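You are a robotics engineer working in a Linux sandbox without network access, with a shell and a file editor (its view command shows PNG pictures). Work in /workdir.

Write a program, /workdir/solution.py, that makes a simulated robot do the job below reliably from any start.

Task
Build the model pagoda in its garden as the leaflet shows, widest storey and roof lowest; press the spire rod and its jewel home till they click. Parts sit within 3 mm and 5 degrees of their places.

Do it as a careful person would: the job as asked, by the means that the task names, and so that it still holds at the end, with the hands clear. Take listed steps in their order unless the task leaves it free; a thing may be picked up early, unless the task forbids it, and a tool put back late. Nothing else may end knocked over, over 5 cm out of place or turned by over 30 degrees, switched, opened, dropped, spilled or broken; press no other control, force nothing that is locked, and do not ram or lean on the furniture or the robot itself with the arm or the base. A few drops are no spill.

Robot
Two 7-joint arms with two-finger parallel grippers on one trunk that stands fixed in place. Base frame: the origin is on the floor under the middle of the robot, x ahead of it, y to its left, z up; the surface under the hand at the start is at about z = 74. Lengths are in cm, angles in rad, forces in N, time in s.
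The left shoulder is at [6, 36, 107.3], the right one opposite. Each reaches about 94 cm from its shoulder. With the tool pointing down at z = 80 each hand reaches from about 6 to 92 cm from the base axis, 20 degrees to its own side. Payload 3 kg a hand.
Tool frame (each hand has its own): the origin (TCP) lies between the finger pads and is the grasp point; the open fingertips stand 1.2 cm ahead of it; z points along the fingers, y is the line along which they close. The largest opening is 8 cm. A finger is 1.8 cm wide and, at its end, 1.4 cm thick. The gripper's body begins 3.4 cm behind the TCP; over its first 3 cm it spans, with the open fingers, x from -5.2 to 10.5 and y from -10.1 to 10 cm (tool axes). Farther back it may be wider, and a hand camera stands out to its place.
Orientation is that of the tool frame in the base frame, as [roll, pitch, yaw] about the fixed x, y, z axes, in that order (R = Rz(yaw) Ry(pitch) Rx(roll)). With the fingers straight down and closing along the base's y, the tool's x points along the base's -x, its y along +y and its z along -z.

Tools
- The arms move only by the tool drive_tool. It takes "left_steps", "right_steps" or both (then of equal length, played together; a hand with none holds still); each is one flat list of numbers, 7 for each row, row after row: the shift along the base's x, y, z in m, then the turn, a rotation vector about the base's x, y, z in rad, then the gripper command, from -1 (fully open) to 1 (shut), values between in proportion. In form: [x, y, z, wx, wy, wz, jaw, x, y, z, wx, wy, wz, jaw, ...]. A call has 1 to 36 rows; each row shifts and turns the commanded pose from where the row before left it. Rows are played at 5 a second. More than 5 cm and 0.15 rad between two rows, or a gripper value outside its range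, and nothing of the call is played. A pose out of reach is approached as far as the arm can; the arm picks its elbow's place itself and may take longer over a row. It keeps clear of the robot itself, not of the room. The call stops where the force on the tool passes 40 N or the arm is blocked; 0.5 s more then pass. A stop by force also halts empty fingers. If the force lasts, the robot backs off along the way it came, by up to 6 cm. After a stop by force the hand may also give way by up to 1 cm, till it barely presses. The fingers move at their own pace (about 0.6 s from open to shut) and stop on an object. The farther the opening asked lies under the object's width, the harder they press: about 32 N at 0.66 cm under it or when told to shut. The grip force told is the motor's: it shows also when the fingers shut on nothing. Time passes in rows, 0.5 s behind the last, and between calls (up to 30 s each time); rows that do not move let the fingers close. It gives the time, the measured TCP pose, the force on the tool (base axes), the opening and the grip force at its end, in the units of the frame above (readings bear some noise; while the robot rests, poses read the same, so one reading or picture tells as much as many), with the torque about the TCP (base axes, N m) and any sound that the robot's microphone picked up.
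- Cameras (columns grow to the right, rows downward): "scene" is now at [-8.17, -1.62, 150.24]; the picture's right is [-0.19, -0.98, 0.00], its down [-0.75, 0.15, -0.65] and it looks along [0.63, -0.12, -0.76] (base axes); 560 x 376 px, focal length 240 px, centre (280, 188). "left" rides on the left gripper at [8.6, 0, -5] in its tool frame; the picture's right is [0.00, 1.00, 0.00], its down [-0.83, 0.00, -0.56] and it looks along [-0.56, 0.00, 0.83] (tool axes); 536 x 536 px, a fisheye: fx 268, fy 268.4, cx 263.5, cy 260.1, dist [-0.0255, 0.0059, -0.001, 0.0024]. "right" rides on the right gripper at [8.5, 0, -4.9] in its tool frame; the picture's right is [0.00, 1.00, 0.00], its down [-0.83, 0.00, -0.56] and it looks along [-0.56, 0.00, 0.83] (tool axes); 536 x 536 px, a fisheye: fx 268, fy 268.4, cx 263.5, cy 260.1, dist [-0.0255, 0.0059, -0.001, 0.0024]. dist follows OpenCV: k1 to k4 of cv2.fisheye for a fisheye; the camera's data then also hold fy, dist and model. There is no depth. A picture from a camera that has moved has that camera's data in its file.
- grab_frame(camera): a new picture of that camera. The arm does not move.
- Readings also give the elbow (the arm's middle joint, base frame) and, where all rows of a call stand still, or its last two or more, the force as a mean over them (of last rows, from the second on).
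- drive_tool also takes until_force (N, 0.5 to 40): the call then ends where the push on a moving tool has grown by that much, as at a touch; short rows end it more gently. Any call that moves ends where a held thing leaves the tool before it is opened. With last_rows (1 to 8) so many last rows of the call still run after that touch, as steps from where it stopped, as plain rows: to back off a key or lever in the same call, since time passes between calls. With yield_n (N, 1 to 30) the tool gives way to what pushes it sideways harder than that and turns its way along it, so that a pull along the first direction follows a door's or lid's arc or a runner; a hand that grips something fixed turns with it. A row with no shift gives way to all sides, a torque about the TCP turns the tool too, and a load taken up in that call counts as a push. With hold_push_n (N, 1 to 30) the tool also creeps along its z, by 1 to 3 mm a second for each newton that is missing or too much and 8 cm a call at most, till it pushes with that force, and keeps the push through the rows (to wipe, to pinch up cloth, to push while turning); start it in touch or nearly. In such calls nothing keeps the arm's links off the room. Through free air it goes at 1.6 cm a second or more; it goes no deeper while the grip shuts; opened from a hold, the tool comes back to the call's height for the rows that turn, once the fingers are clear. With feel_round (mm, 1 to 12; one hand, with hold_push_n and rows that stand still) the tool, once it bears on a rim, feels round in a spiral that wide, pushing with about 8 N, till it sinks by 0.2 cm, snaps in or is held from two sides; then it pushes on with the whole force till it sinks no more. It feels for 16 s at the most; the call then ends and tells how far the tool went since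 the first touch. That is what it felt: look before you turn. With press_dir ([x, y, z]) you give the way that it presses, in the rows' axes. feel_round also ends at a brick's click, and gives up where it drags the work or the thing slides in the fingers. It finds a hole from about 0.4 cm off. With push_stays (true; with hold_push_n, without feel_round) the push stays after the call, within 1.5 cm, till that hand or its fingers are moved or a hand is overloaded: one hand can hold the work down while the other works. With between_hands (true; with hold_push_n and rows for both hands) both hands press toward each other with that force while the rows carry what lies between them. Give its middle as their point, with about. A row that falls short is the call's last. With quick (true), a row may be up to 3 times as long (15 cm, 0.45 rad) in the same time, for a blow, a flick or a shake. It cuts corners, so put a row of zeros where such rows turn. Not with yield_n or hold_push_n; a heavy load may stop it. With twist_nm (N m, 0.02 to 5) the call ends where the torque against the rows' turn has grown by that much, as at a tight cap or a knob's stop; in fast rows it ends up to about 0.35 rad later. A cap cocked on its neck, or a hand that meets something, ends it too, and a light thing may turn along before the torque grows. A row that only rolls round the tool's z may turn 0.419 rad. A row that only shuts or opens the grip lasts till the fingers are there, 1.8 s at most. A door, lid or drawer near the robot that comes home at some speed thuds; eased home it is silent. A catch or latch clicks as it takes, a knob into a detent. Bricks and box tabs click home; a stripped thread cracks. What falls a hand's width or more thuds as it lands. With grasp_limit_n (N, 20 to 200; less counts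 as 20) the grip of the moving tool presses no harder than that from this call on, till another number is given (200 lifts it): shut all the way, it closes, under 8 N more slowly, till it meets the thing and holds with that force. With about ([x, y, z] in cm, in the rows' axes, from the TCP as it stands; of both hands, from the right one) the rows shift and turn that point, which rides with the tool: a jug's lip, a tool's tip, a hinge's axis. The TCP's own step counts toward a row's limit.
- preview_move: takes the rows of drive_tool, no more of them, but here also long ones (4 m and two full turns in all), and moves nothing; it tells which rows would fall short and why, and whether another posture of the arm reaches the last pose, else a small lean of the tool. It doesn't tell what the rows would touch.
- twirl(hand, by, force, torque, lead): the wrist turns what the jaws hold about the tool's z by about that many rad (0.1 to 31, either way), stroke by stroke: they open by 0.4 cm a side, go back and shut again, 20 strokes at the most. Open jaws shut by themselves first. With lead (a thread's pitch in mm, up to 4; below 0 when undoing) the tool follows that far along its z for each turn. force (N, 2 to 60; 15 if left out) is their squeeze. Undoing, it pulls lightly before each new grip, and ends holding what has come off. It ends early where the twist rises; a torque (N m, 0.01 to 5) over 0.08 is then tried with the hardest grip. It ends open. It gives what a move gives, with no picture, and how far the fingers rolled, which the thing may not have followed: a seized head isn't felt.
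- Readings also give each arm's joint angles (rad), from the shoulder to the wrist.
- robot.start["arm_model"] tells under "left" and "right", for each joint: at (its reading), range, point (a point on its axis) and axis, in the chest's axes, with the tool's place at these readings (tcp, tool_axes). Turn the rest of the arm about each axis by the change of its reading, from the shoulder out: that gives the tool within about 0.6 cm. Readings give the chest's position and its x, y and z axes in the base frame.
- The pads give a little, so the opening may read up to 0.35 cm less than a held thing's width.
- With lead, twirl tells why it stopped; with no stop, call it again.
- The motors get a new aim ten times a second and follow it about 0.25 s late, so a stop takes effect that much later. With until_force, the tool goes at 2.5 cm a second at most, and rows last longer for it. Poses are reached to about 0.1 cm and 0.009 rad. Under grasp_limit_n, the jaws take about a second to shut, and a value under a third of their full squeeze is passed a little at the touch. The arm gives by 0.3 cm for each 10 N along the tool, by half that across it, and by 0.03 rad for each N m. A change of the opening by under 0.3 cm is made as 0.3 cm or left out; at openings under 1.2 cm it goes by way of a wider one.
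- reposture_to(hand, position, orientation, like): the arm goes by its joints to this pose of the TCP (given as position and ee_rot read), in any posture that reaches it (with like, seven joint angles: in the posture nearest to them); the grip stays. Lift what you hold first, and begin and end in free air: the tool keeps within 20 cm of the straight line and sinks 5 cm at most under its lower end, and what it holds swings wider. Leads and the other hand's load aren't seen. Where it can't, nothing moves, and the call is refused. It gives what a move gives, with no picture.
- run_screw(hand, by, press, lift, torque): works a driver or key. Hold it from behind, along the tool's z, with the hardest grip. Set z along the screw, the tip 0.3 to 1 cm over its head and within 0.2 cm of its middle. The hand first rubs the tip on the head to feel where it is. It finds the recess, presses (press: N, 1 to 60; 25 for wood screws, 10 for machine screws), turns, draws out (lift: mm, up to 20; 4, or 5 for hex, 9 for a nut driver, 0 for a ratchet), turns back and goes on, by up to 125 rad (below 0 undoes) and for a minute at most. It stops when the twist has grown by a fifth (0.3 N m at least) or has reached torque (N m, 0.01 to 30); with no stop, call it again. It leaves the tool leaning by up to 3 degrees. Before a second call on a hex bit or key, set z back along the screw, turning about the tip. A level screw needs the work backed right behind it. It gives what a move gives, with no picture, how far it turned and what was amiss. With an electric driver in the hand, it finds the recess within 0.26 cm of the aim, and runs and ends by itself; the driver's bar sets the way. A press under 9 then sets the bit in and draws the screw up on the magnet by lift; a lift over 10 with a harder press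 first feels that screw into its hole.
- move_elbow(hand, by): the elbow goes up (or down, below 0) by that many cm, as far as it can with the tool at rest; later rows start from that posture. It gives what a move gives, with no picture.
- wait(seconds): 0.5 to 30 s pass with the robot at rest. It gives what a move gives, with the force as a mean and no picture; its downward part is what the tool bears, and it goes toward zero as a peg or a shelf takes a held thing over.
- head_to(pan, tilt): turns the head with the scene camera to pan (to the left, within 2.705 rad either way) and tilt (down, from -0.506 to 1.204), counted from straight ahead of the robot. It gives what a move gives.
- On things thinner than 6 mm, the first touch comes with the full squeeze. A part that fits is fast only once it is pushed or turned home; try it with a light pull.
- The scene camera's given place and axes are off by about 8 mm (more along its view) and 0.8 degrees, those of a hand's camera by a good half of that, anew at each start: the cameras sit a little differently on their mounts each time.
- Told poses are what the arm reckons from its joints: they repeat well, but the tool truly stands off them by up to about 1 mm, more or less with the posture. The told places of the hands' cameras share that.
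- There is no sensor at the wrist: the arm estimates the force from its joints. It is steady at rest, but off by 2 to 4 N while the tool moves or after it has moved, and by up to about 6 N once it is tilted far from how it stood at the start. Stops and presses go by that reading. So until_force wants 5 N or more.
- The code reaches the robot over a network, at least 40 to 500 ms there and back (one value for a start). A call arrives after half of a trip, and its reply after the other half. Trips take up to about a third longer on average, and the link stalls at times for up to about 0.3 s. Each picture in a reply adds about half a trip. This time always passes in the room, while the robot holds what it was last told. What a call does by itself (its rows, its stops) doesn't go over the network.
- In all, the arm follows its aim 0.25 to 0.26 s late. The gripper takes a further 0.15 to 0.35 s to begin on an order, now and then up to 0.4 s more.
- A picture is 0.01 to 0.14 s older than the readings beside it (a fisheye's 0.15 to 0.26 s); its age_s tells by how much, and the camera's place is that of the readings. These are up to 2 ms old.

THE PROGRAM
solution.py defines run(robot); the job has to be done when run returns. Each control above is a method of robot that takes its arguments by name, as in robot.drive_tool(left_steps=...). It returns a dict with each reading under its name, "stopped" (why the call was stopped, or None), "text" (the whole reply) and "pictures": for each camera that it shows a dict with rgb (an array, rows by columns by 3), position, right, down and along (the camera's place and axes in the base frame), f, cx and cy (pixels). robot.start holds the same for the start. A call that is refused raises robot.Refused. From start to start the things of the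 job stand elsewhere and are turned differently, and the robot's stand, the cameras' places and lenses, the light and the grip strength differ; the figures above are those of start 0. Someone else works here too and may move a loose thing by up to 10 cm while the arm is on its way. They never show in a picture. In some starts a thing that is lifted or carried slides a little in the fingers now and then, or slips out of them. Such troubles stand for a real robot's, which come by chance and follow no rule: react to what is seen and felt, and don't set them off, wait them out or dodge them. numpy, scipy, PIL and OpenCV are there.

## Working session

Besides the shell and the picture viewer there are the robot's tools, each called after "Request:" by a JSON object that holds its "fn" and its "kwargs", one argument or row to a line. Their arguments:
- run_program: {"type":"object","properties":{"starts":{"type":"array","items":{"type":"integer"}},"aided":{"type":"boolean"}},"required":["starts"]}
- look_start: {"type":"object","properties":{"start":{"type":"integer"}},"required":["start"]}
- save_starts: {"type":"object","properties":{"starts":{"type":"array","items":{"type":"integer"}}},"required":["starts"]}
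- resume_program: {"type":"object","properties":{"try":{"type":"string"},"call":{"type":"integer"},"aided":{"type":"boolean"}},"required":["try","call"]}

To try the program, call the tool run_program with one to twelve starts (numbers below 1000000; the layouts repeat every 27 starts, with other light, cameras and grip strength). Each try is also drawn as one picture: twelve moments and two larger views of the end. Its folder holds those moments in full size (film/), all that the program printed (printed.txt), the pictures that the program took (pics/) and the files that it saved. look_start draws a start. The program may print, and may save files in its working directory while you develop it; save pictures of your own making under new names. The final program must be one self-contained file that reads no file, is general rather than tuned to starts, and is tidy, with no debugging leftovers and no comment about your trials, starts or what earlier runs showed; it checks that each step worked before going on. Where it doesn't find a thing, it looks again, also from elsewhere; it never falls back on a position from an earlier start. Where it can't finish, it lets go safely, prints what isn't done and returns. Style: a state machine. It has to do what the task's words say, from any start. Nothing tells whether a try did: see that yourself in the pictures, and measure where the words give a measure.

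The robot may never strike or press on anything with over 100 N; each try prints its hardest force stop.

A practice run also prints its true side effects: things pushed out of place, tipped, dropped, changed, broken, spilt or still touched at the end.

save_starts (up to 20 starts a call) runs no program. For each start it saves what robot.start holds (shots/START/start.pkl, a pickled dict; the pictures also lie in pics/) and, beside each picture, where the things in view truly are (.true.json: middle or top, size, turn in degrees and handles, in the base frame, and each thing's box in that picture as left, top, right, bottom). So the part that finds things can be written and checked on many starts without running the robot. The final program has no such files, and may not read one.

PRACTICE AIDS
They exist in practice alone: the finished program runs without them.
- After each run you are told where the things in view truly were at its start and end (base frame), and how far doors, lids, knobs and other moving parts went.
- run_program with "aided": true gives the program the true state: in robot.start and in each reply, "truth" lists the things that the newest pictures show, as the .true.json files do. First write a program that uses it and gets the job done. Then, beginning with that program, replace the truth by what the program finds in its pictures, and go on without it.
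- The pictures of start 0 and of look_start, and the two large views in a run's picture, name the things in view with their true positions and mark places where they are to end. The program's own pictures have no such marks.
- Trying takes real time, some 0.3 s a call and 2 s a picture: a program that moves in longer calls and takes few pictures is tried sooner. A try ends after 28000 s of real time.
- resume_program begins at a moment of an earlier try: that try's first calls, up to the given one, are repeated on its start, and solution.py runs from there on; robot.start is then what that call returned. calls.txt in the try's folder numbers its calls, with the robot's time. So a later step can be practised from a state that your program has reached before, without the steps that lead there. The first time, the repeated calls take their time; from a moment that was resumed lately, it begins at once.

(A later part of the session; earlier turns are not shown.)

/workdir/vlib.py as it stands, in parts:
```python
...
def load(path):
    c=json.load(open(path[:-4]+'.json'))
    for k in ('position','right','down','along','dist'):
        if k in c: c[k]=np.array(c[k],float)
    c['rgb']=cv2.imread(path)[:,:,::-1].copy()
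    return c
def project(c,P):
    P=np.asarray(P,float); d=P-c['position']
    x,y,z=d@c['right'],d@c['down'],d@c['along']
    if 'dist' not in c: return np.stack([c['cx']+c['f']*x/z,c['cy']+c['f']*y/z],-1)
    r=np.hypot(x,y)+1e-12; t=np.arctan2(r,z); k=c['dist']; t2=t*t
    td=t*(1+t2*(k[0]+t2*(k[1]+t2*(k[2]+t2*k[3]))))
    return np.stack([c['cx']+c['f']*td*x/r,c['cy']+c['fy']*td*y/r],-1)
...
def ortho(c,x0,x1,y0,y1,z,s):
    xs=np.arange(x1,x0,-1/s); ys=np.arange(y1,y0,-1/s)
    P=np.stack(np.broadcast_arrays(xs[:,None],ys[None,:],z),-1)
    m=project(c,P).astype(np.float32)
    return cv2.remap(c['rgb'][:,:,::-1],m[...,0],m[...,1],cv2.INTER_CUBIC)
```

```bash
cd /workdir; python3 -c "
from vlib import *
L=lambda n: pickle.load(open(f'runs/007_start0/{n}.pkl','rb'))
c0=L('st0'); prev=None
for i in range(7):
    c=L(f'st{i}'); c2=dict(c0); c2['rgb']=c['rgb']
    o=ortho(c2,54,64,-22,-6,75.5,40).astype(np.float32).mean(2)
    if prev is None: prev=o
    M=np.eye(2,3,dtype=np.float32)
    cc,M=cv2.findTransformECC(prev,o,M,cv2.MOTION_TRANSLATION)
    print(i,M[:,2]/40,c['position'],c['along'])
ims=[]
for n in ('grip_side','grip_front','grip_back'):
    c=L(n); p,R=c['cmd']['right']
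    ax=R[:,0] if n=='grip_side' else R[:,1]
    if n=='grip_back': ax=-ax
    u=np.arange(-14,14,1/20); v=np.arange(-24,3,1/20)
    P=p+u[None,:,None]*ax+v[:,None,None]*R[:,2]
    m=project(c,P).astype(np.float32); im=cv2.remap(c['rgb'][:,:,::-1],m[...,0],m[...,1],cv2.INTER_CUBIC)
    for k in range(-14,14,2): cv2.line(im,((k+14)*20,0),((k+14)*20,8),(0,0,255),1); cv2.putText(im,str(k),((k+14)*20-5,20),0,0.35,(0,0,255))
    for k in range(-24,3,2): cv2.line(im,(0,(k+24)*20),(8,(k+24)*20),(0,0,255),1); cv2.putText(im,str(k),(10,(k+24)*20+4),0,0.35,(0,0,255))
    ims.append(im)
cv2.imwrite('v/a.png',np.hstack(ims))
cv2.imwrite('v/b.png',np.hstack([cv2.resize(L(n)['rgb'][300:460,130:400,::-1],None,fx=2,fy=2,interpolation=cv2.INTER_CUBIC) for n in('grip_side','fing2','fing0')]))
"
```

```text
0 [-3.2405458e-14 -1.2239346e-12] [ 57.45 -14.1   87.06] [ 5.607e-01  6.000e-04 -8.280e-01]
1 [0.01032252 0.05490697] [ 57.48 -14.06  87.08] [ 5.607e-01  6.000e-04 -8.280e-01]
2 [0.00941666 0.05354086] [ 57.48 -14.06  87.08] [ 5.606e-01  6.000e-04 -8.280e-01]
3 [-0.00803702  0.14570189] [ 57.61 -14.06  87.06] [ 5.609e-01  7.000e-04 -8.279e-01]
4 [-0.00527888  0.14667329] [ 57.61 -14.06  87.06] [ 5.609e-01  7.000e-04 -8.278e-01]
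5 [-0.00714453  0.14690131] [ 57.61 -14.06  87.06] [ 5.609e-01  7.000e-04 -8.278e-01]
6 [0.00514771 0.19835033] [ 57.66 -14.05  87.07] [ 5.609e-01  7.000e-04 -8.278e-01]
```

View /workdir/v/a.png

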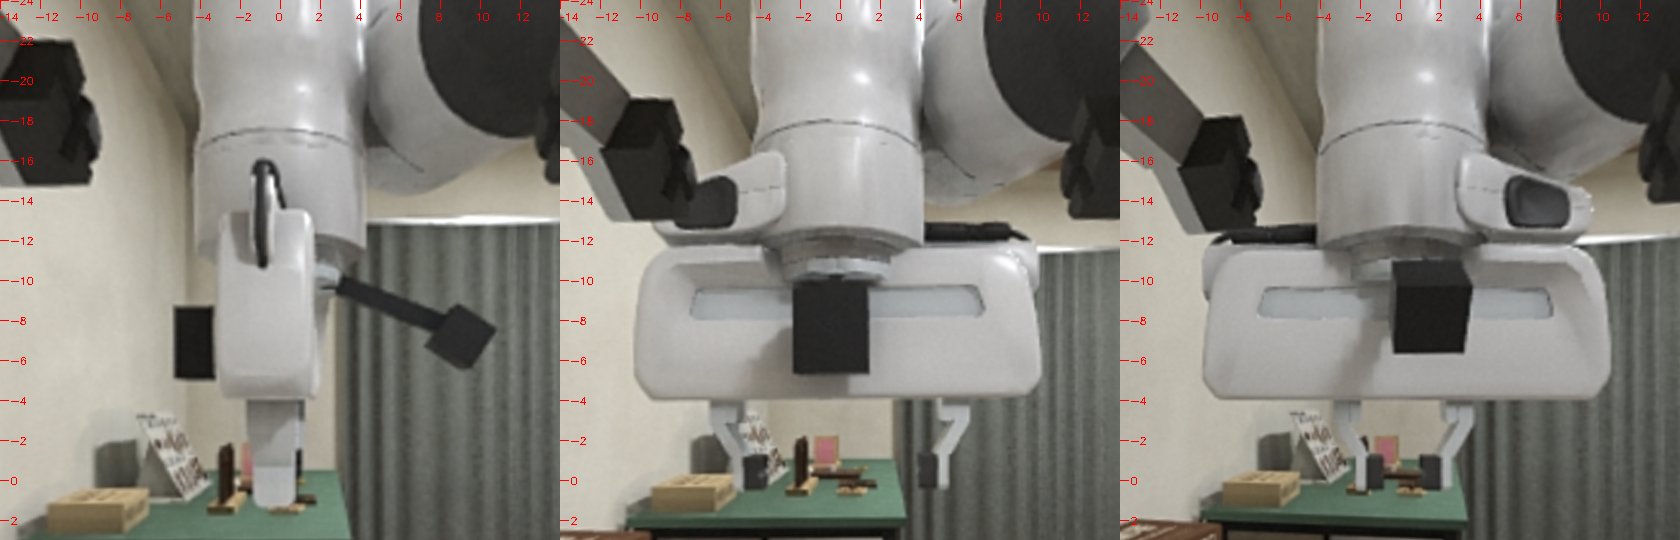

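View /workdir/v/b.png

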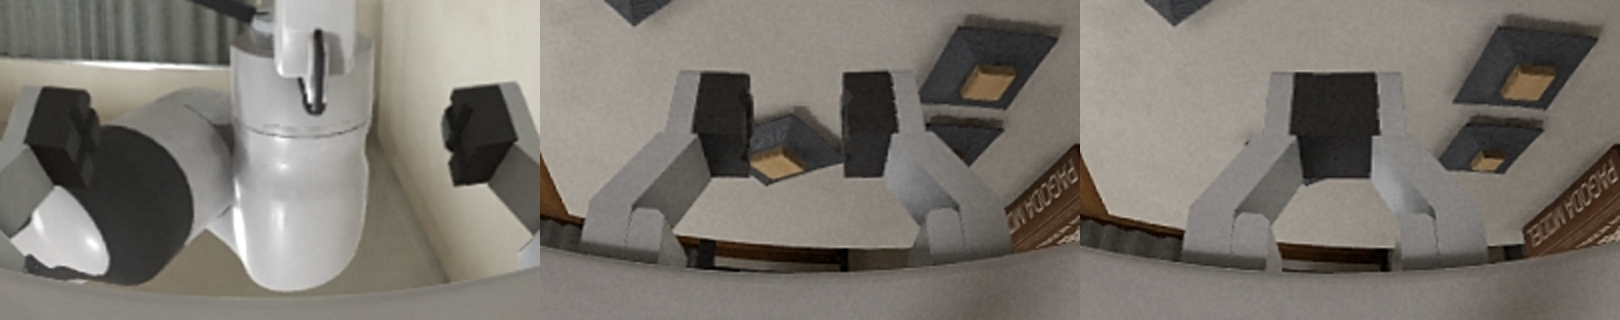

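```bash
cd /workdir; cat >> vlib.py <<'E'
def rays(c,uv):
    uv=np.asarray(uv,float); x=(uv[...,0]-c['cx'])/c['f']; y=(uv[...,1]-c['cy'])/c['fy']
    td=np.hypot(x,y)+1e-12; t=td.copy(); k=c['dist']
    for i in range(6):
        t2=t*t; t=td/(1+t2*(k[0]+t2*(k[1]+t2*(k[2]+t2*k[3]))))
    s=np.sin(t)/td
    return (x*s)[...,None]*c['right']+(y*s)[...,None]*c['down']+np.cos(t)[...,None]*c['along']
def plane(c,o,u,v,ur,vr,s,grid=1.0):
    """picture of the plane o+a*u+b*v with a grid of ticks; b grows upward"""
    a=np.arange(ur[0],ur[1],1/s); b=np.arange(vr[1],vr[0],-1/s)
    P=np.array(o,float)+a[None,:,None]*np.array(u,float)+b[:,None,None]*np.array(v,float)
    m=project(c,P).astype(np.float32); im=cv2.remap(c['rgb'][:,:,::-1],m[...,0],m[...,1],cv2.INTER_CUBIC)
    for k in np.arange(np.ceil(ur[0]/grid)*grid,ur[1],grid):
        x=int(round((k-ur[0])*s)); cv2.putText(im,'%g'%round(k,2),(x-6,12),0,0.35,(0,255,255))
        for l in np.arange(np.ceil(vr[0]/grid)*grid,vr[1],grid):
            y=int(round((vr[1]-l)*s)); cv2.circle(im,(x,y),1,(255,255,0),-1)
    for l in np.arange(np.ceil(vr[0]/grid)*grid,vr[1],grid):
        cv2.putText(im,'%g'%round(l,2),(0,int(round((vr[1]-l)*s))+4),0,0.35,(0,255,255))
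    return im
E
python3 -c "
from vlib import *
L=lambda n: pickle.load(open(f'runs/007_start0/{n}.pkl','rb'))
a=plane(L('cal_right0'),[0,0,75.4],[0,-1,0],[1,0,0],(2,28),(51,72),32)
b=plane(L('cal_right3'),[0,0,75.4],[0,-1,0],[1,0,0],(2,28),(51,72),32)
cv2.imwrite('v/a.png',np.hstack([a,b]))
"
```

```text
(no output)
```

View /workdir/v/a.png

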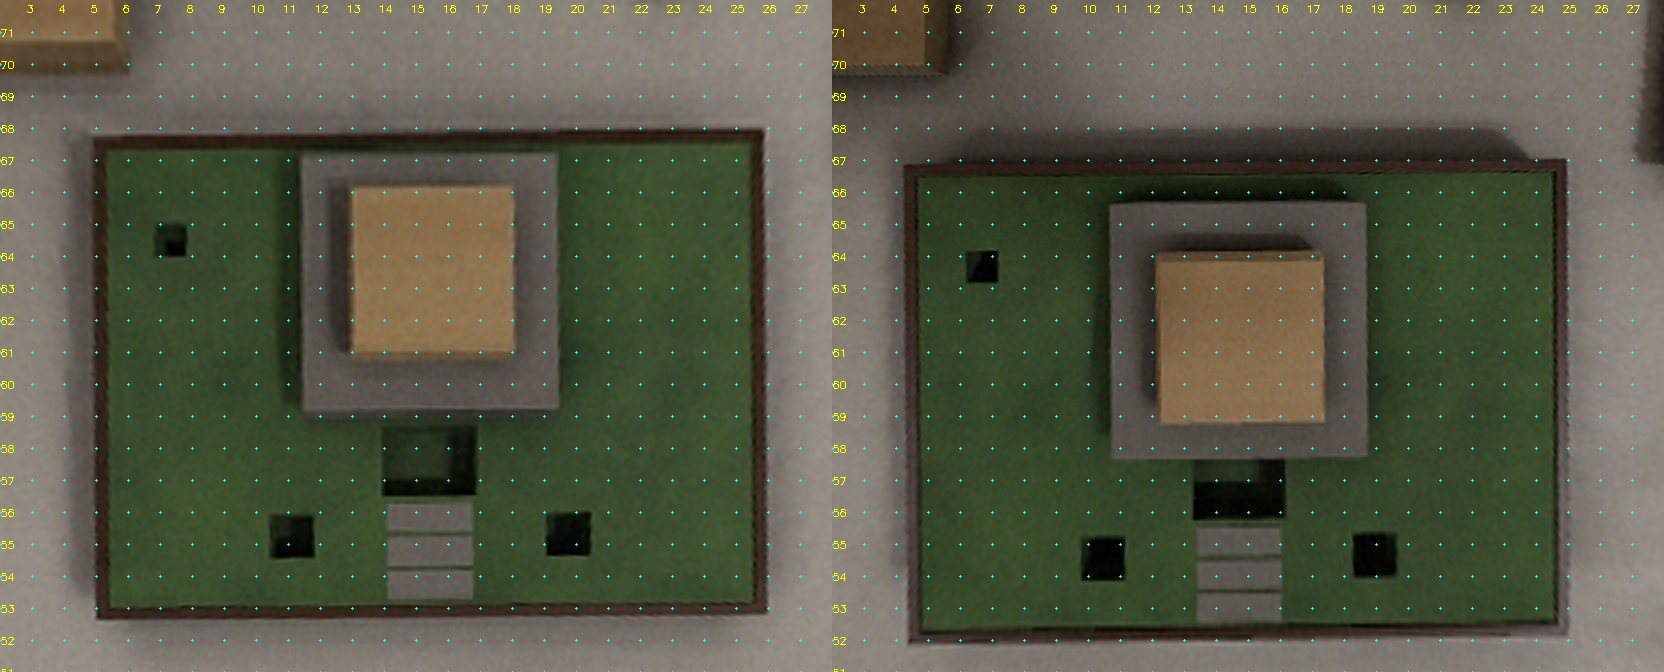

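```bash
cd /workdir; cat > fitdev.py <<'E'
"""development fitter: shapes with free dimensions"""
import numpy as np, cv2, pickle
from scipy.spatial.transform import Rotation as Rot
from scipy.spatial import ConvexHull
from vlib import project, rays
np.set_printoptions(precision=3,suppress=True,linewidth=170)
def rect(hx,hy,z,cx=0,cy=0): return np.array([[cx+hx,cy+hy,z],[cx-hx,cy+hy,z],[cx-hx,cy-hy,z],[cx+hx,cy-hy,z]],float)
def circ(r,z,n=24): a=np.arange(n)*2*np.pi/n; return np.stack([r*np.cos(a),r*np.sin(a),np.full(n,z)],1)
class Shape:
    def __init__(s): s.P=[];s.T=[];s.solids=[];s.lat=[]
    def line(s,a,b,n=6):
        a=np.array(a,float);b=np.array(b,float); t=(np.arange(n)+1)/(n+1)
        s.P.append(a+(b-a)*t[:,None]); s.T.append(np.tile((b-a)/np.linalg.norm(b-a),(n,1)))
    def loop(s,V,n=6):
        for i in range(len(V)): s.line(V[i],V[(i+1)%len(V)],n)
    def solid(s,V): s.solids.append(np.vstack(V))
    def frustum(s,A,B,n=6,m=2,la=True,lb=True):
        s.solid([A,B])
        if la: s.loop(A,n)
        if lb: s.loop(B,n)
        if m:
            for a,b in zip(A,B): s.line(a,b,m)
    def ring(s,r,z,n=24): s.loop(circ(r/np.cos(np.pi/n),z,n),1)
    def cone(s,r0,z0,r1,z1,n=4):
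        s.solid([circ(r0,z0),circ(r1,z1)])
        for t in (np.arange(n)+.5)/n: s.lat.append([r0+(r1-r0)*t,z0+(z1-z0)*t,(r1-r0)/(z1-z0)])
    def samples(s,C):
        P=list(s.P);T=list(s.T)
        if s.lat:
            r,z,k=np.array(s.lat).T; rho=np.hypot(*C[:2]); c=np.clip((r+k*(C[2]-z))/rho,-1,1)
            for sg in (1,-1):
                a=np.arctan2(C[1],C[0])+sg*np.arccos(c); bad=np.where(abs(c)>=1,np.nan,0)
                P.append(np.stack([r*np.cos(a),r*np.sin(a),z+bad],1)); t=np.stack([k*np.cos(a),k*np.sin(a),np.ones_like(a)],1); T.append(t/np.linalg.norm(t,axis=1)[:,None])
        return np.vstack(P),np.vstack(T)
    def hidden(s,C,P,eps=0.012):
        h=np.zeros(len(P),bool); P=np.nan_to_num(P)
        for V in s.solids:
            E=ConvexHull(V).equations; a=E[:,:3]@C+E[:,3]+eps; b=(P-C)@E[:,:3].T
            t=-a/np.where(abs(b)<1e-9,1e-9,b)
            h|=np.where(b<0,t,0).max(1)<np.where(b>=0,t,1).min(1).clip(max=1)
        return h
def pose(v): return Rot.from_rotvec(v[3:6]).as_matrix(),np.array(v[:3])
def corrected(c,m,off=0):
    c=dict(c); A=np.stack([c['right'],c['down'],c['along']],1); u,_,vt=np.linalg.svd(A); A=u@vt
    c['position']=c['position']+A@m[:3]+off; A=A@Rot.from_rotvec(m[3:6]).as_matrix(); c['right'],c['down'],c['along']=A.T
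    if len(m)>6:
        c['f']=c['f']*(1+m[6]); c['fy']=c['fy']*(1+m[6]); c['cx']=c['cx']+m[7]*268; c['cy']=c['cy']+m[8]*268; c['dist']=c['dist']+[m[9],0,0,0]
    return c
def measure(c,uv,nrm,R,thr=2.0):
    if 'img' not in c: c['img']=cv2.GaussianBlur(c['rgb'].astype(np.float32),(0,0),0.6)
    s=np.arange(-R-1,R+1.01,0.25); tg=np.stack([-nrm[:,1],nrm[:,0]],1); prof=0
    for k in (-1,0,1):
        m=(uv[:,None]+s[None,:,None]*nrm[:,None]+k*tg[:,None]).astype(np.float32)
        prof=prof+cv2.remap(c['img'],m[...,0],m[...,1],cv2.INTER_CUBIC)/3
    g=np.linalg.norm(prof[:,4:]-prof[:,:-4],axis=2); s=s[2:-2]
    pk=(g[:,1:-1]>=g[:,:-2])&(g[:,1:-1]>g[:,2:])&(g[:,1:-1]>thr)
    sc=np.sqrt(g[:,1:-1])*pk*np.exp(-0.5*(s[1:-1]/(0.6*R))**2); i=sc.argmax(1)+1; j=np.arange(len(i))
    a,b,d=g[j,i-1],g[j,i],g[j,i+1]
    return s[i]+0.25*0.5*(a-d)/np.minimum(a-2*b+d,-1e-6),np.where(sc.max(1)>0,b,0)
def free_mask(c,uv):
    ok=(np.hypot(uv[:,0]-263.5,uv[:,1]-260)<285)&(uv.min(1)>8)&(uv.max(1)<528)&(uv[:,1]<385)
    return ok&~((uv[:,1]>322)&(abs(abs(uv[:,0]-263.5)-125)<55))
def fit(par,sig,views,camf,bodyf,radii,verbose=True,mask=free_mask):
    """par: dict name->array; sig: prior sd; camf(par,i)->camera; bodyf(par,i)->[(shape,R,t)]"""
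    keys=[k for k in sig]; x=np.concatenate([np.ravel(par[k]) for k in keys]).astype(float); x0=x.copy()
    sd=np.concatenate([np.broadcast_to(sig[k],np.shape(par[k])).ravel() for k in keys]).astype(float)
    def un(x):
        p=dict(par); i=0
        for k in keys:
            n=np.size(par[k]); p[k]=x[i:i+n].reshape(np.shape(par[k])) if np.ndim(par[k]) else x[i]; i+=n
        return p
    def proj(p,i,full=False):
        c=camf(p,i); B=bodyf(p,i); X=[];TT=[]
        for sh,R,t in B:
            P,T=sh.samples((c['position']-t)@R); X.append(P@R.T+t); TT.append(T@R.T)
        X=np.vstack(X); uv=project(c,X)
        if not full: return uv
        t=project(c,X+0.01*np.vstack(TT))-uv; l=np.linalg.norm(t,axis=1); ok=np.isfinite(l)&(l*np.linalg.norm(X-c['position'],axis=1)>0.01*268*0.3); t/=l[:,None]
        for sh,R,tt in B: ok&=~sh.hidden((c['position']-tt)@R,(X-tt)@R)
        return uv,np.stack([-t[:,1],t[:,0]],1),ok&mask(c,np.nan_to_num(uv))
    free=np.where(sd>0)[0]
    for R in radii:
        p=un(x); D=[]
        for i,c in enumerate(views):
            uv,n,ok=proj(p,i,True); r,g=measure(c,uv[ok],n[ok],R); D.append((uv,n,ok,r,g))
        J=np.zeros((sum(len(d[3]) for d in D),len(free)))
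        for a,j in enumerate(free):
            y=x.copy(); y[j]+=1e-4; q=un(y)
            J[:,a]=np.nan_to_num(np.concatenate([((proj(q,i)-d[0])*d[1]).sum(1)[d[2]] for i,d in enumerate(D)])/1e-4)
        r=np.concatenate([d[3] for d in D]); g=np.concatenate([d[4] for d in D]); dx=np.zeros(len(free))
        for it in range(6):
            e=r-J@dx; w=np.minimum(g/12,1)/(1+(e/(0.2*R))**2)**2/0.5**2
            H=J.T@(J*w[:,None])+np.diag(1/sd[free]**2); dx=np.linalg.solve(H,J.T@(w*r)+(x0-x)[free]/sd[free]**2)
        x[free]+=dx
    s=np.zeros(len(x)); s[free]=np.sqrt(np.diag(np.linalg.inv(H))); p=un(x)
    if verbose:
        print('n',len(r),'found',(g>0).mean().round(2),'med|e|',np.median(abs(e[g>0])).round(3),'in.7',((abs(e)<0.7)&(g>0)).mean().round(2))
        for k in keys: print('  ',k,np.round(p[k],3) if np.size(p[k])<14 else '\n'+str(np.round(p[k],3)),'+-',np.round(un(s)[k],3) if np.size(p[k])<14 else '')
    def draw(i,size=540,pad=12):
        uv,n,ok=proj(p,i,True); uv=uv[ok]; r,g=measure(views[i],uv,n[ok],1.5)
        c=(uv.min(0)+uv.max(0))/2; h=(uv.max(0)-uv.min(0)).max()/2+pad; k=size/2/h
        M=np.array([[k,0,size/2-k*c[0]],[0,k,size/2-k*c[1]]]); im=cv2.warpAffine(views[i]['rgb'][:,:,::-1],M,(size,size),flags=cv2.INTER_CUBIC)
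        im=cv2.convertScaleAbs(im,alpha=1.4)
        for q,a,b in zip(uv*k+M[:,2],r,g): cv2.circle(im,tuple(int(v) for v in np.round(q*16)),20,(0,255,0) if b>0 and abs(a)<0.6 else (255,0,255),-1,cv2.LINE_AA,4)
        return im[::-1,::-1]
    return p,draw
def sheet(ims,name,cols=3):
    ims=list(ims)
    while len(ims)%cols: ims.append(np.zeros_like(ims[0]))
    cv2.imwrite(name,np.vstack([np.hstack(ims[i:i+cols]) for i in range(0,len(ims),cols)]))
from functools import lru_cache
@lru_cache(64)
def garden(g):
    gx,gy,gz,ox,oy,oz,px,ph,pz,bh,bz,bt,bc,lx,ly,lh,tx,ty,th,sx,shx,shy=g
    s=Shape(); s.frustum(rect(ox,oy,0),rect(ox,oy,oz),14,2); s.loop(rect(gx,gy,max(gz,oz)*0+oz),14)
    s.solids[-1]=np.vstack([rect(ox,oy,0),rect(ox,oy,min(gz,oz))])
    s.frustum(rect(ph,ph,gz,px),rect(ph,ph,pz,px),10,2)
    s.frustum(rect(bh,bh,pz,px),rect(bh,bh,bc,px),8,2); s.frustum(rect(bh,bh,bc,px),rect(bt,bt,bz,px),8,0,la=False)
    for y in(-ly,ly): s.loop(rect(lh,lh,gz,lx,y),3)
    s.loop(rect(th,th,gz,tx,ty),3); s.loop(rect(shx,shy,gz,sx),5)
    return s
GN='gx gy gz ox oy oz px ph pz bh bz bt bc lx ly lh tx ty th sx shx shy'.split()
E
cat > f1.py <<'E'
from fitdev import *
V=[pickle.load(open(f'runs/007_start0/cal_right{i}.pkl','rb')) for i in range(9)]+[pickle.load(open(f'runs/007_start0/cal_left{i}.pkl','rb')) for i in range(9,14)]
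g=np.array([7,10,1.4,7.4,10.4,1.4,2.5,3.8,2.2,2.45,3.3,2.35,3.1,-5,4.3,.65,4.1,8,.48,-2.7,1.1,1.47])
par=dict(g=g,pose=np.array([59.9,-15.1,74,0,0,-0.012]),right=np.zeros(10),left=np.zeros(10),loff=np.zeros(3),off=np.zeros((len(V),3)))
camf=lambda p,i: corrected(V[i],p[V[i]['hand']],p['off'][i]+(p['loff'] if V[i]['hand']=='left' else 0))
bodyf=lambda p,i:[(garden(tuple(p['g'])),*pose(p['pose']))]
m=[.5]*3+[.01]*3
par,dr=fit(par,dict(pose=[1,1,0,0,0,.1],right=m+[0]*4,left=m+[0]*4),V,camf,bodyf,[16,16,12,10,8,6,4])
par,dr=fit(par,dict(g=.3,pose=[1,1,0,0,0,.1],right=m+[0]*4,left=m+[0]*4,loff=.1),V,camf,bodyf,[5,4,3,3,2,2,1.5])
print(dict(zip(GN,np.round(par['g'],3).tolist())))
par,dr=fit(par,dict(g=.3,pose=[1,1,0,0,0,.1],right=m+[.01,.01,.01,.01],left=m+[.01,.01,.01,.01],loff=.1,off=.03),V,camf,bodyf,[2,1.5,1.5])
print(dict(zip(GN,np.round(par['g'],3).tolist())))
pickle.dump(par,open('cal0.pkl','wb'))
sheet([dr(i,800) for i in (5,7)],'v/a.png',2)
E
time python3 f1.py
```

```text
n 4087 found 1.0 med|e| 0.87 in.7 0.42
   pose [ 59.883 -14.995  74.      0.      0.     -0.008] +- [0.002 0.002 0.    0.    0.    0.001]
   right [ 0.335 -0.035 -0.292  0.014 -0.004  0.014  0.     0.     0.     0.   ] +- [0.012 0.007 0.004 0.    0.001 0.001 0.    0.    0.    0.   ]
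   left [-0.065 -0.771  0.044  0.003 -0.003  0.009  0.     0.     0.     0.   ] +- [0.018 0.013 0.005 0.001 0.001 0.001 0.    0.    0.    0.   ]
n 4226 found 0.99 med|e| 0.213 in.7 0.85
   g 
[ 7.421 10.396  1.633  7.868 10.862  1.672  2.59   3.963  2.613  2.456  3.398  2.459  3.399 -5.174  4.479  0.714  4.478  8.354  0.521 -2.804  1.115  1.535] +- 
   pose [ 59.83  -15.047  74.      0.      0.     -0.   ] +- [0.003 0.002 0.    0.    0.    0.001]
   right [ 0.266 -0.019 -1.278 -0.001  0.002  0.011  0.     0.     0.     0.   ] +- [0.011 0.009 0.013 0.    0.001 0.001 0.    0.    0.    0.   ]
   left [-0.037 -0.55  -1.08  -0.001  0.     0.005  0.     0.     0.     0.   ] +- [0.018 0.022 0.018 0.001 0.001 0.001 0.    0.    0.    0.   ]
   loff [-0.105 -0.101  0.068] +- [0.004 0.004 0.018]
{'gx': 7.421, 'gy': 10.396, 'gz': 1.633, 'ox': 7.868, 'oy': 10.862, 'oz': 1.672, 'px': 2.59, 'ph': 3.963, 'pz': 2.613, 'bh': 2.456, 'bz': 3.398, 'bt': 2.459, 'bc': 3.399, 'lx': -5.174, 'ly': 4.479, 'lh': 0.714, 'tx': 4.478, 'ty': 8.354, 'th': 0.521, 'sx': -2.804, 'shx': 1.115, 'shy': 1.535}
n 4212 found 0.99 med|e| 0.168 in.7 0.88
   g 
[ 7.434 10.427  1.603  7.894 10.895  1.629  2.589  3.974  2.576  2.459  3.382  2.465  3.386 -5.186  4.487  0.717  4.483  8.376  0.521 -2.807  1.121  1.539] +- 
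   pose [ 59.831 -15.045  74.      0.      0.     -0.001] +- [0.012 0.012 0.    0.    0.    0.002]
   right [ 0.277 -0.032 -1.289 -0.005  0.003  0.011  0.     0.002  0.004 -0.   ] +- [0.019 0.031 0.063 0.002 0.002 0.001 0.002 0.002 0.002 0.001]
   left [-0.026 -0.568 -1.083 -0.001 -0.     0.005 -0.    -0.    -0.    -0.006] +- [0.031 0.054 0.082 0.003 0.004 0.001 0.002 0.003 0.003 0.002]
   loff [-0.109 -0.096  0.046] +- [0.022 0.022 0.07 ]
   off 
[[-0.007  0.012  0.   ]
 [ 0.009 -0.005  0.008]
 [-0.013  0.003  0.006]
 [-0.015 -0.002 -0.001]
 [-0.018  0.012 -0.002]
 [ 0.005 -0.012 -0.004]
 [-0.004  0.009 -0.003]
 [ 0.036 -0.051  0.006]
 [ 0.007  0.035 -0.006]
 [ 0.007  0.006 -0.005]
 [ 0.002  0.002  0.009]
 [-0.004 -0.004 -0.008]
 [-0.006  0.006  0.008]
 [ 0.    -0.01  -0.006]] +- 
{'gx': 7.434, 'gy': 10.427, 'gz': 1.603, 'ox': 7.894, 'oy': 10.895, 'oz': 1.629, 'px': 2.589, 'ph': 3.974, 'pz': 2.576, 'bh': 2.459, 'bz': 3.382, 'bt': 2.465, 'bc': 3.386, 'lx': -5.186, 'ly': 4.487, 'lh': 0.717, 'tx': 4.483, 'ty': 8.376, 'th': 0.521, 'sx': -2.807, 'shx': 1.121, 'shy': 1.539}
real	0m2.272s
user	0m3.382s
sys	0m0.084s
```

View /workdir/v/a.png

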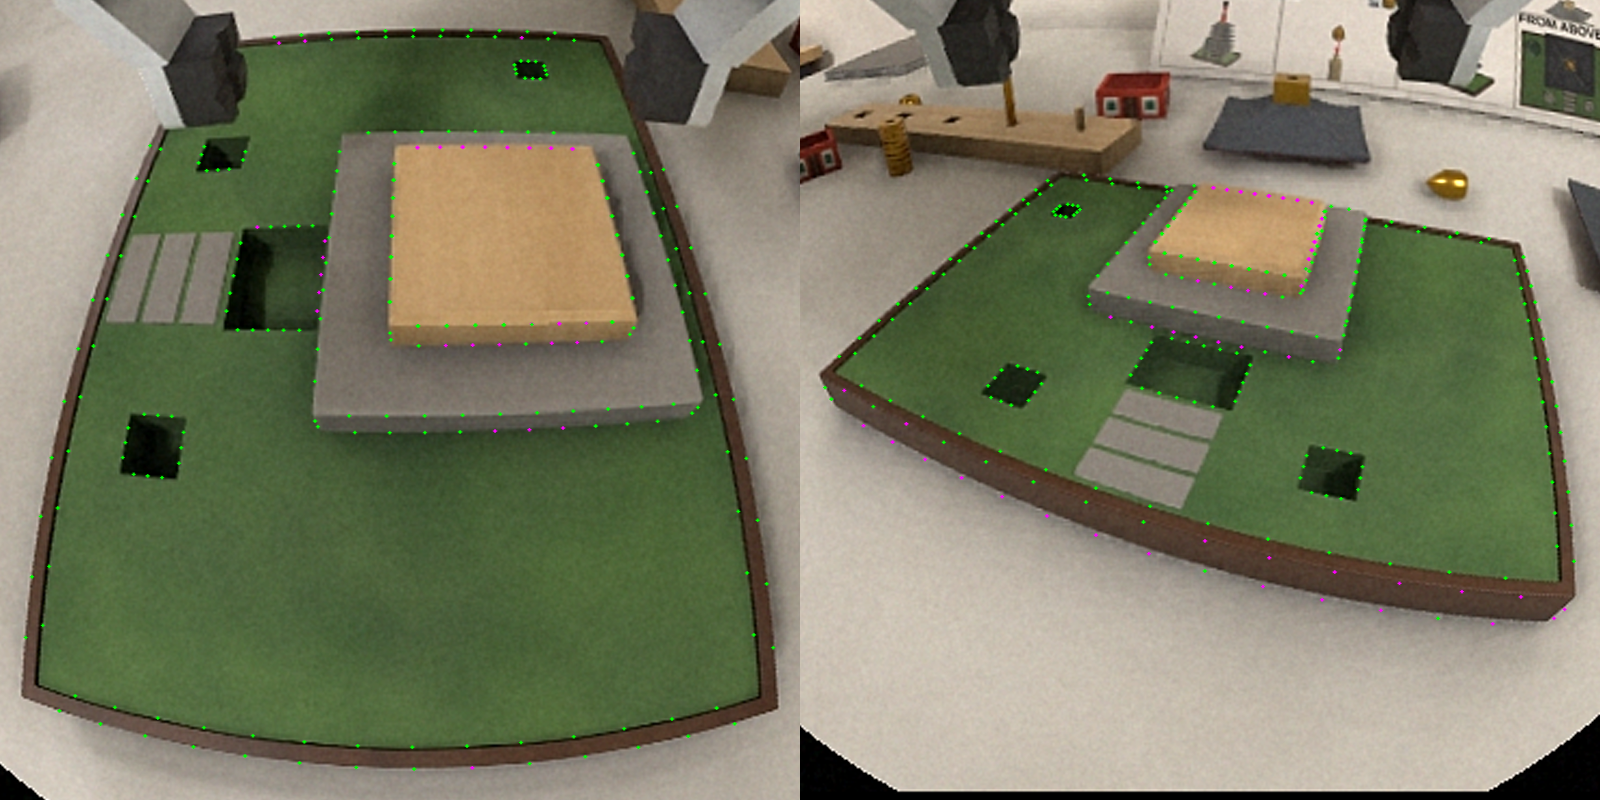

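```bash
cd /workdir; cat > f2.py <<'E'
from fitdev import *
from vlib import plane
V=[pickle.load(open(f'runs/007_start0/cal_right{i}.pkl','rb')) for i in range(9)]+[pickle.load(open(f'runs/007_start0/cal_left{i}.pkl','rb')) for i in range(9,14)]
V+=[pickle.load(open(f'runs/005_start0/garden_{i}.pkl','rb')) for i in 'bcde']
par=pickle.load(open('cal0.pkl','rb')); par['off']=np.zeros((len(V),3))
@lru_cache(64)
def garden(g):
    gx,gy,gz,ox,oy,oz,px,ph,pz,bh,bz,bt,bc,lx,ly,lh,tx,ty,th,sx,shx,shy,s0,sp,sh,sw,z0=g
    s=Shape(); s.loop(rect(ox,oy,oz),14); s.loop(rect(ox,oy,z0),10); s.loop(rect(gx,gy,oz),14)
    s.solid([rect(ox,oy,z0),rect(ox,oy,min(gz,oz))])
    s.frustum(rect(ph,ph,gz,px),rect(ph,ph,pz,px),10,2)
    s.frustum(rect(bh,bh,pz,px),rect(bh,bh,bc,px),8,2); s.frustum(rect(bh,bh,bc,px),rect(bt,bt,bz,px),8,0,la=False)
    for y in(-ly,ly): s.loop(rect(lh,lh,gz,lx,y),3)
    s.loop(rect(th,th,gz,tx,ty),3); s.loop(rect(shx,shy,gz,sx),5)
    for y in(-sw,sw):
        for k in range(3): s.line([s0+sp*k-.4,y,gz],[s0+sp*k+.4,y,gz],2)
    return s
GN+=['s0','sp','sh','sw','z0']
par['g']=np.r_[par['g'],-6.8,1.05,.45,1.4,0.1]
for k,v in dict(oz=1.75,bz=3.72,bt=2.33,bc=3.45).items(): par['g'][GN.index(k)]=v
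camf=lambda p,i: corrected(V[i],p[V[i]['hand']],p['off'][i]+(p['loff'] if V[i]['hand']=='left' else 0))
bodyf=lambda p,i:[(garden(tuple(p['g'])),*pose(p['pose']))]
m=[1.5]*3+[.01]*3; par['right'][6:]=0; par['left'][6:]=0
par,dr=fit(par,dict(g=.3,pose=[1,1,0,0,0,.1],right=m+[0]*4,left=m+[0]*4,loff=.1),V,camf,bodyf,[4,3,3,2,2,1.5,1.5])
print(dict(zip(GN,np.round(par['g'],3).tolist())))
par,dr=fit(par,dict(g=.3,pose=[1,1,0,0,0,.1],right=m+[0]*4,left=m+[0]*4,loff=.1,off=.02),V,camf,bodyf,[2,1.5,1.5])
print(dict(zip(GN,np.round(par['g'],3).tolist())))
pickle.dump(par,open('cal1.pkl','wb'))
sheet([dr(i,800) for i in (15,7)],'v/a.png',2)
E
time python3 f2.py
```

```text
n 5288 found 0.99 med|e| 0.238 in.7 0.85
   g 
[ 7.458 10.441  1.615  7.905 10.907  1.657  2.602  3.986  2.584  2.467  3.624  2.332  3.366 -5.199  4.501  0.718  4.498  8.399  0.523 -2.816  1.121  1.543 -6.8    1.05
  0.45   1.393  0.19 ] +- 
   pose [ 59.828 -15.047  74.      0.      0.     -0.001] +- [0.003 0.002 0.    0.    0.    0.   ]
   right [ 0.266 -0.042 -1.343 -0.003  0.002  0.011  0.     0.     0.     0.   ] +- [0.006 0.007 0.008 0.    0.    0.    0.    0.    0.    0.   ]
   left [-0.038 -0.558 -1.188 -0.001  0.     0.005  0.     0.     0.     0.   ] +- [0.013 0.02  0.014 0.001 0.001 0.    0.    0.    0.    0.   ]
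   loff [-0.094 -0.097  0.045] +- [0.004 0.004 0.017]
{'gx': 7.458, 'gy': 10.441, 'gz': 1.615, 'ox': 7.905, 'oy': 10.907, 'oz': 1.657, 'px': 2.602, 'ph': 3.986, 'pz': 2.584, 'bh': 2.467, 'bz': 3.624, 'bt': 2.332, 'bc': 3.366, 'lx': -5.199, 'ly': 4.501, 'lh': 0.718, 'tx': 4.498, 'ty': 8.399, 'th': 0.523, 'sx': -2.816, 'shx': 1.121, 'shy': 1.543, 's0': -6.8, 'sp': 1.05, 'sh': 0.45, 'sw': 1.393, 'z0': 0.19}
n 5304 found 0.99 med|e| 0.181 in.7 0.9
   g 
[ 7.452 10.444  1.575  7.91  10.915  1.613  2.597  3.986  2.546  2.467  3.587  2.33   3.345 -5.198  4.499  0.72   4.494  8.402  0.521 -2.816  1.123  1.546 -6.8    1.05
  0.45   1.398  0.295] +- 
   pose [ 59.829 -15.041  74.      0.      0.     -0.001] +- [0.007 0.007 0.    0.    0.    0.001]
   right [ 0.277 -0.061 -1.306 -0.003  0.001  0.011  0.     0.     0.     0.   ] +- [0.013 0.019 0.033 0.    0.001 0.001 0.    0.    0.    0.   ]
   left [-0.034 -0.56  -1.179 -0.001  0.     0.005  0.     0.     0.     0.   ] +- [0.022 0.04  0.047 0.001 0.001 0.001 0.    0.    0.    0.   ]
   loff [-0.095 -0.085  0.024] +- [0.015 0.015 0.054]
   off 
[[-0.011  0.021  0.005]
 [ 0.006 -0.002  0.01 ]
 [-0.012  0.004  0.011]
 [-0.009  0.002  0.003]
 [-0.019  0.023  0.002]
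 [ 0.001 -0.011 -0.01 ]
 [-0.003  0.017 -0.004]
 [ 0.023 -0.046  0.004]
 [ 0.007  0.042 -0.006]
 [ 0.007  0.008  0.004]
 [ 0.003 -0.003  0.006]
 [-0.005  0.002  0.002]
 [-0.     0.001 -0.004]
 [-0.006 -0.008 -0.009]
 [ 0.031 -0.032  0.003]
 [-0.007 -0.011  0.004]
 [ 0.006 -0.002 -0.015]
 [-0.012 -0.007 -0.004]] +- 
{'gx': 7.452, 'gy': 10.444, 'gz': 1.575, 'ox': 7.91, 'oy': 10.915, 'oz': 1.613, 'px': 2.597, 'ph': 3.986, 'pz': 2.546, 'bh': 2.467, 'bz': 3.587, 'bt': 2.33, 'bc': 3.345, 'lx': -5.198, 'ly': 4.499, 'lh': 0.72, 'tx': 4.494, 'ty': 8.402, 'th': 0.521, 'sx': -2.816, 'shx': 1.123, 'shy': 1.546, 's0': -6.8, 'sp': 1.05, 'sh': 0.45, 'sw': 1.398, 'z0': 0.295}
real	0m2.334s
user	0m3.542s
sys	0m0.100s
```

View /workdir/v/a.png

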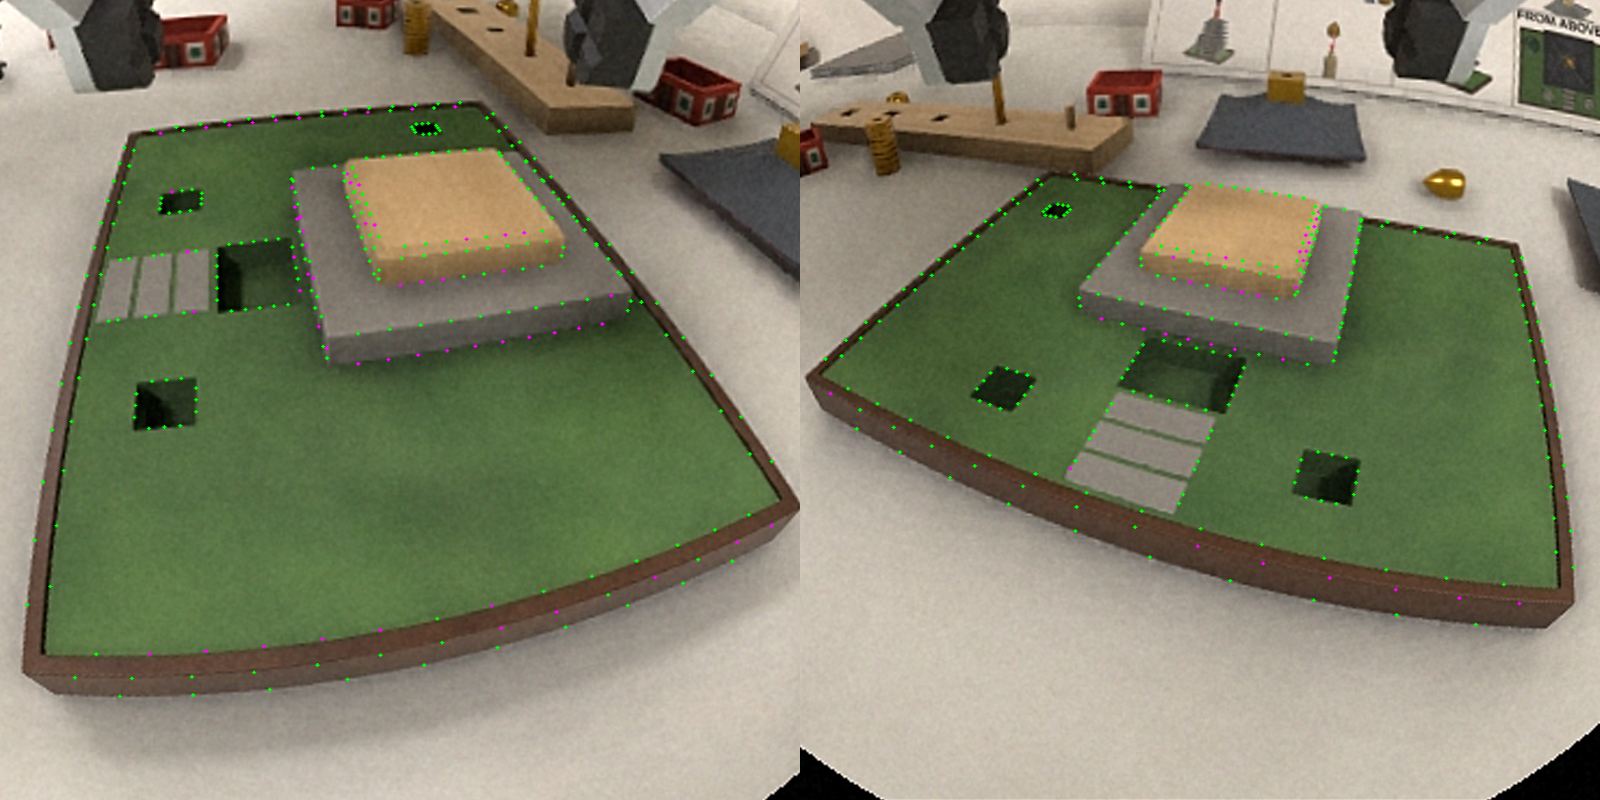

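```bash
cd /workdir; cat > f3.py <<'E'
from fitdev import *
from vlib import plane
par=pickle.load(open('cal1.pkl','rb'))
L=lambda r,n: (lambda c: corrected(c,par[c['hand']],par['loff'] if c['hand']=='left' else 0))(pickle.load(open(f'runs/{r}_start0/{n}.pkl','rb')))
G=par['pose'][:3]
ims=[plane(L('005','garden_b'),G+[-8,0,0],[0,-1,0],[0,0,1],(-3,3),(-.5,2.5),130,.5),
plane(L('005','garden_b'),G+[2.6-4,0,0],[0,-1,0],[0,0,1],(-1,5),(1,4),130,.5),
plane(L('005','garden_b'),G+[2.6-2.47,0,0],[0,-1,0],[0,0,1],(-3,3),(1.5,4.5),130,.5)]
for n in ('fing2',):
    c=L('007',n); p,R=c['tcp']
    ims.append(plane(c,p+R[:,0]*0.9,R[:,1],-R[:,2],(-3,3),(-1.6,1.4),130,.5))
c=L('007','cal_right0'); p,R=c['tcp']
ims.append(plane(c,p+R[:,0]*0.9,R[:,1],-R[:,2],(0,6),(-1.6,1.4),130,.5))
c=L('007','cal_left9'); p,R=c['tcp']
ims.append(plane(c,p+R[:,0]*0.9,R[:,1],-R[:,2],(0,6),(-1.6,1.4),130,.5))
sheet([cv2.convertScaleAbs(i,alpha=1.5) for i in ims],'v/a.png',2)
E
python3 f3.py
```

```text
(no output)
```

View /workdir/v/a.png

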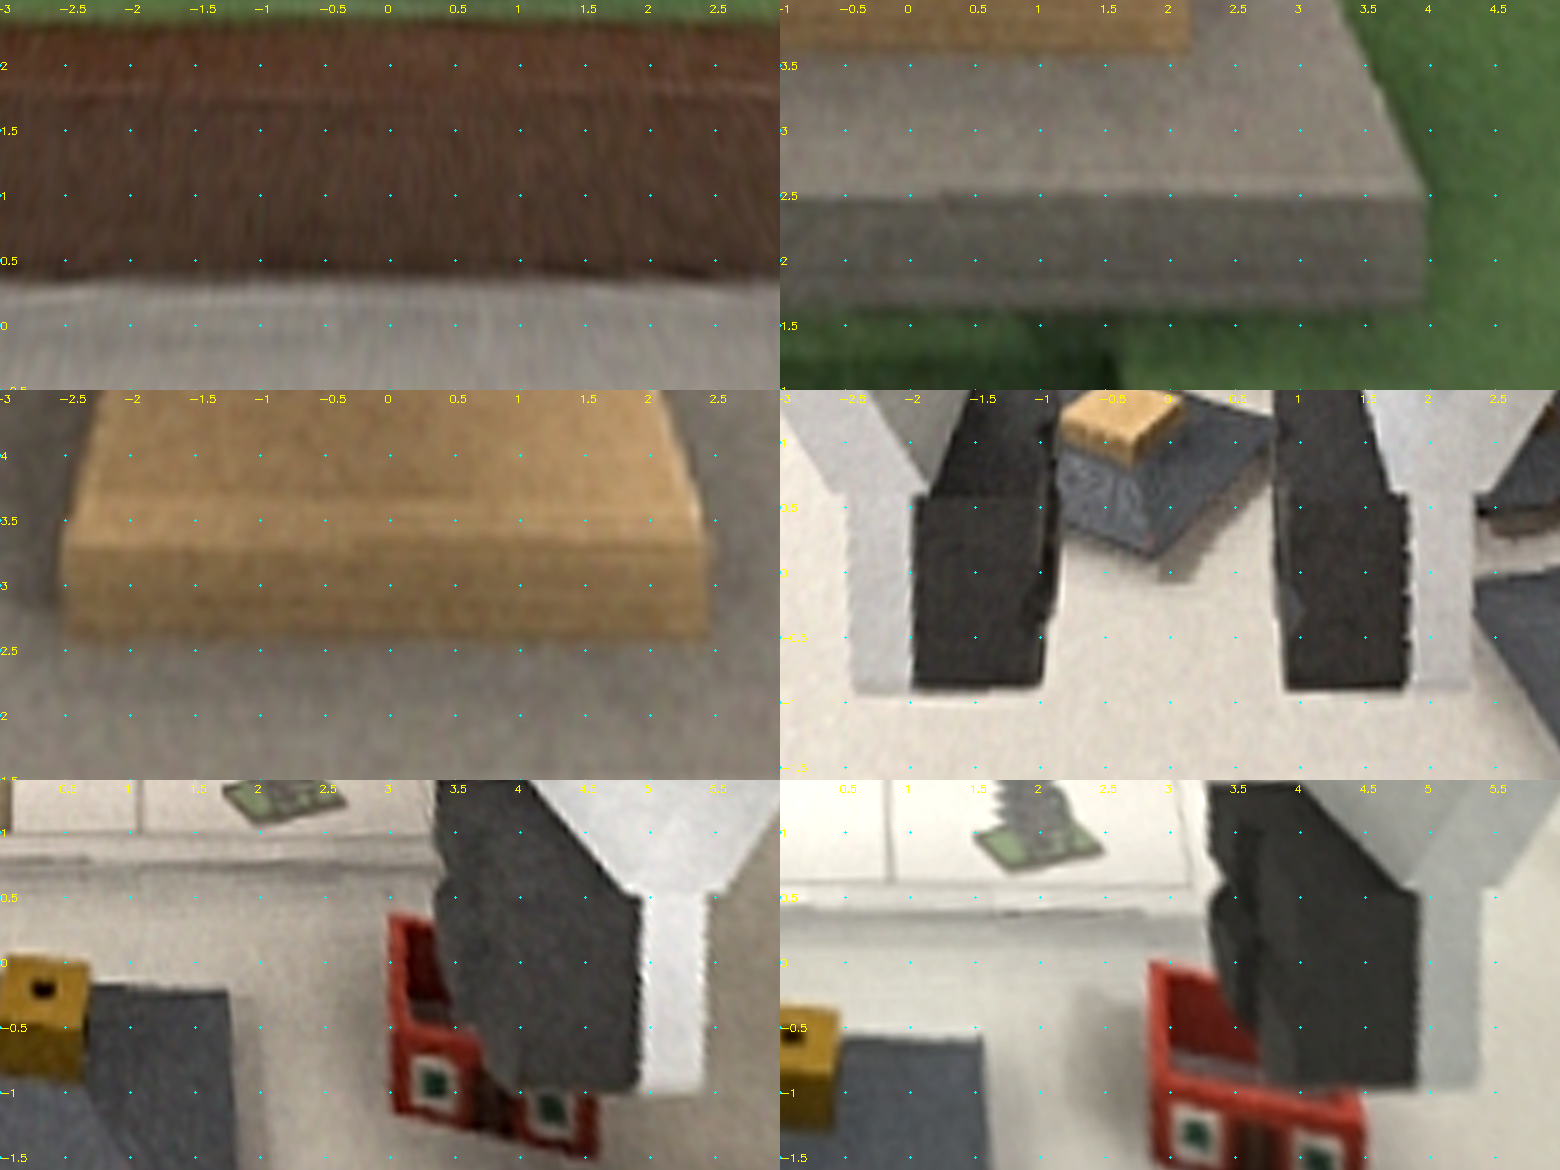

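```bash
cd /workdir; cat > f4.py <<'E'
from fitdev import *
from vlib import plane
par=pickle.load(open('cal1.pkl','rb'))
L=lambda r,n: (lambda c: corrected(c,par[c['hand']],par['loff'] if c['hand']=='left' else 0))(pickle.load(open(f'runs/{r}_start0/{n}.pkl','rb')))
def storey(o,i,h):
    s=Shape(); s.loop(rect(o,o,h),10); s.loop(rect(o,o,0),10); s.loop(rect(i,i,h),8); s.loop(rect(i,i,0),8)
    A,B=rect(o,o,0),rect(i,i,0)
    for k in range(4):
        s.line(A[k],A[k]+[0,0,h],3); q=np.array([A[k],A[k-1],B[k],B[k-1]]); s.solid([q,q+[0,0,h]])
    return s
V=[L('005','storey_a'),L('005','storey_b'),L('005','garden_a'),L('007','cal_right3'),L('007','cal_right2')][:2]+[L('007','cal_right3'),L('007','cal_right2')]
p=dict(g=np.array([2.9,2.5,2.2]),pose=np.array([38,-6.1,74,0,0,np.radians(30)]))
p,dr=fit(p,dict(pose=[1,1,0.5,0,0,.1]),V[:2],lambda p,i:V[i],lambda p,i:[(storey(*p['g']),*pose(p['pose']))],[8,6,4,3,2])
p,dr=fit(p,dict(pose=[1,1,0.5,0,0,.1],g=.1),V[:2],lambda p,i:V[i],lambda p,i:[(storey(*p['g']),*pose(p['pose']))],[3,2,1.5])
ims=[dr(0),dr(1)]
def stair(g):
    w,d,h0,h1,h2,x1,x2=g
    s=Shape(); pr=[(-d,0),(-d,h0),(x1,h0),(x1,h1),(x2,h1),(x2,h2),(d,h2),(d,0)]
    for y in(-w,w): s.loop(np.array([[x,y,z] for x,z in pr]),3)
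    for x,z in pr: s.line([x,-w,z],[x,w,z],6)
    for a,h in((-d,h0),(x1,h1),(x2,h2)): s.solid([rect((d-a)/2,w,0,(d+a)/2),rect((d-a)/2,w,h,(d+a)/2)])
    return s
V=[L('005','stair_'+k) for k in 'abc']
p=dict(g=np.array([1.5,1.1,1.3,1.65,2,-.36,.36]),pose=np.array([67.6,31.2,74,0,0,np.radians(215)]))
f=lambda p,i:[(stair(p['g']),*pose(p['pose']))]
p,dr=fit(p,dict(pose=[1,1,0.5,0,0,.1]),V,lambda p,i:V[i],f,[8,6,4,3,2])
p,dr=fit(p,dict(pose=[1,1,0.5,0,0,.1],g=.1),V,lambda p,i:V[i],f,[3,2,1.5])
ims+=[dr(0),dr(1),dr(2)]
sheet(ims,'v/a.png',3)
E
python3 f4.py
```

```text
n 212 found 1.0 med|e| 0.361 in.7 0.71
   pose [37.891 -6.163 73.963  0.     0.     0.525] +- [0.005 0.004 0.007 0.    0.    0.002]
n 212 found 0.98 med|e| 0.251 in.7 0.73
   pose [37.893 -6.162 74.     0.     0.     0.523] +- [0.006 0.005 0.015 0.    0.    0.002]
   g [2.9   2.508 2.159] +- [0.005 0.004 0.014]
n 151 found 0.99 med|e| 0.305 in.7 0.85
   pose [67.479 31.119 74.     0.     0.     3.751] +- [0.004 0.005 0.006 0.    0.    0.004]
n 154 found 0.99 med|e| 0.196 in.7 0.88
   pose [67.468 31.118 74.003  0.     0.     3.753] +- [0.006 0.005 0.012 0.    0.    0.004]
   g [ 1.487  1.092  1.318  1.687  1.974 -0.359  0.341] +- [0.005 0.006 0.017 0.021 0.014 0.011 0.009]
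```

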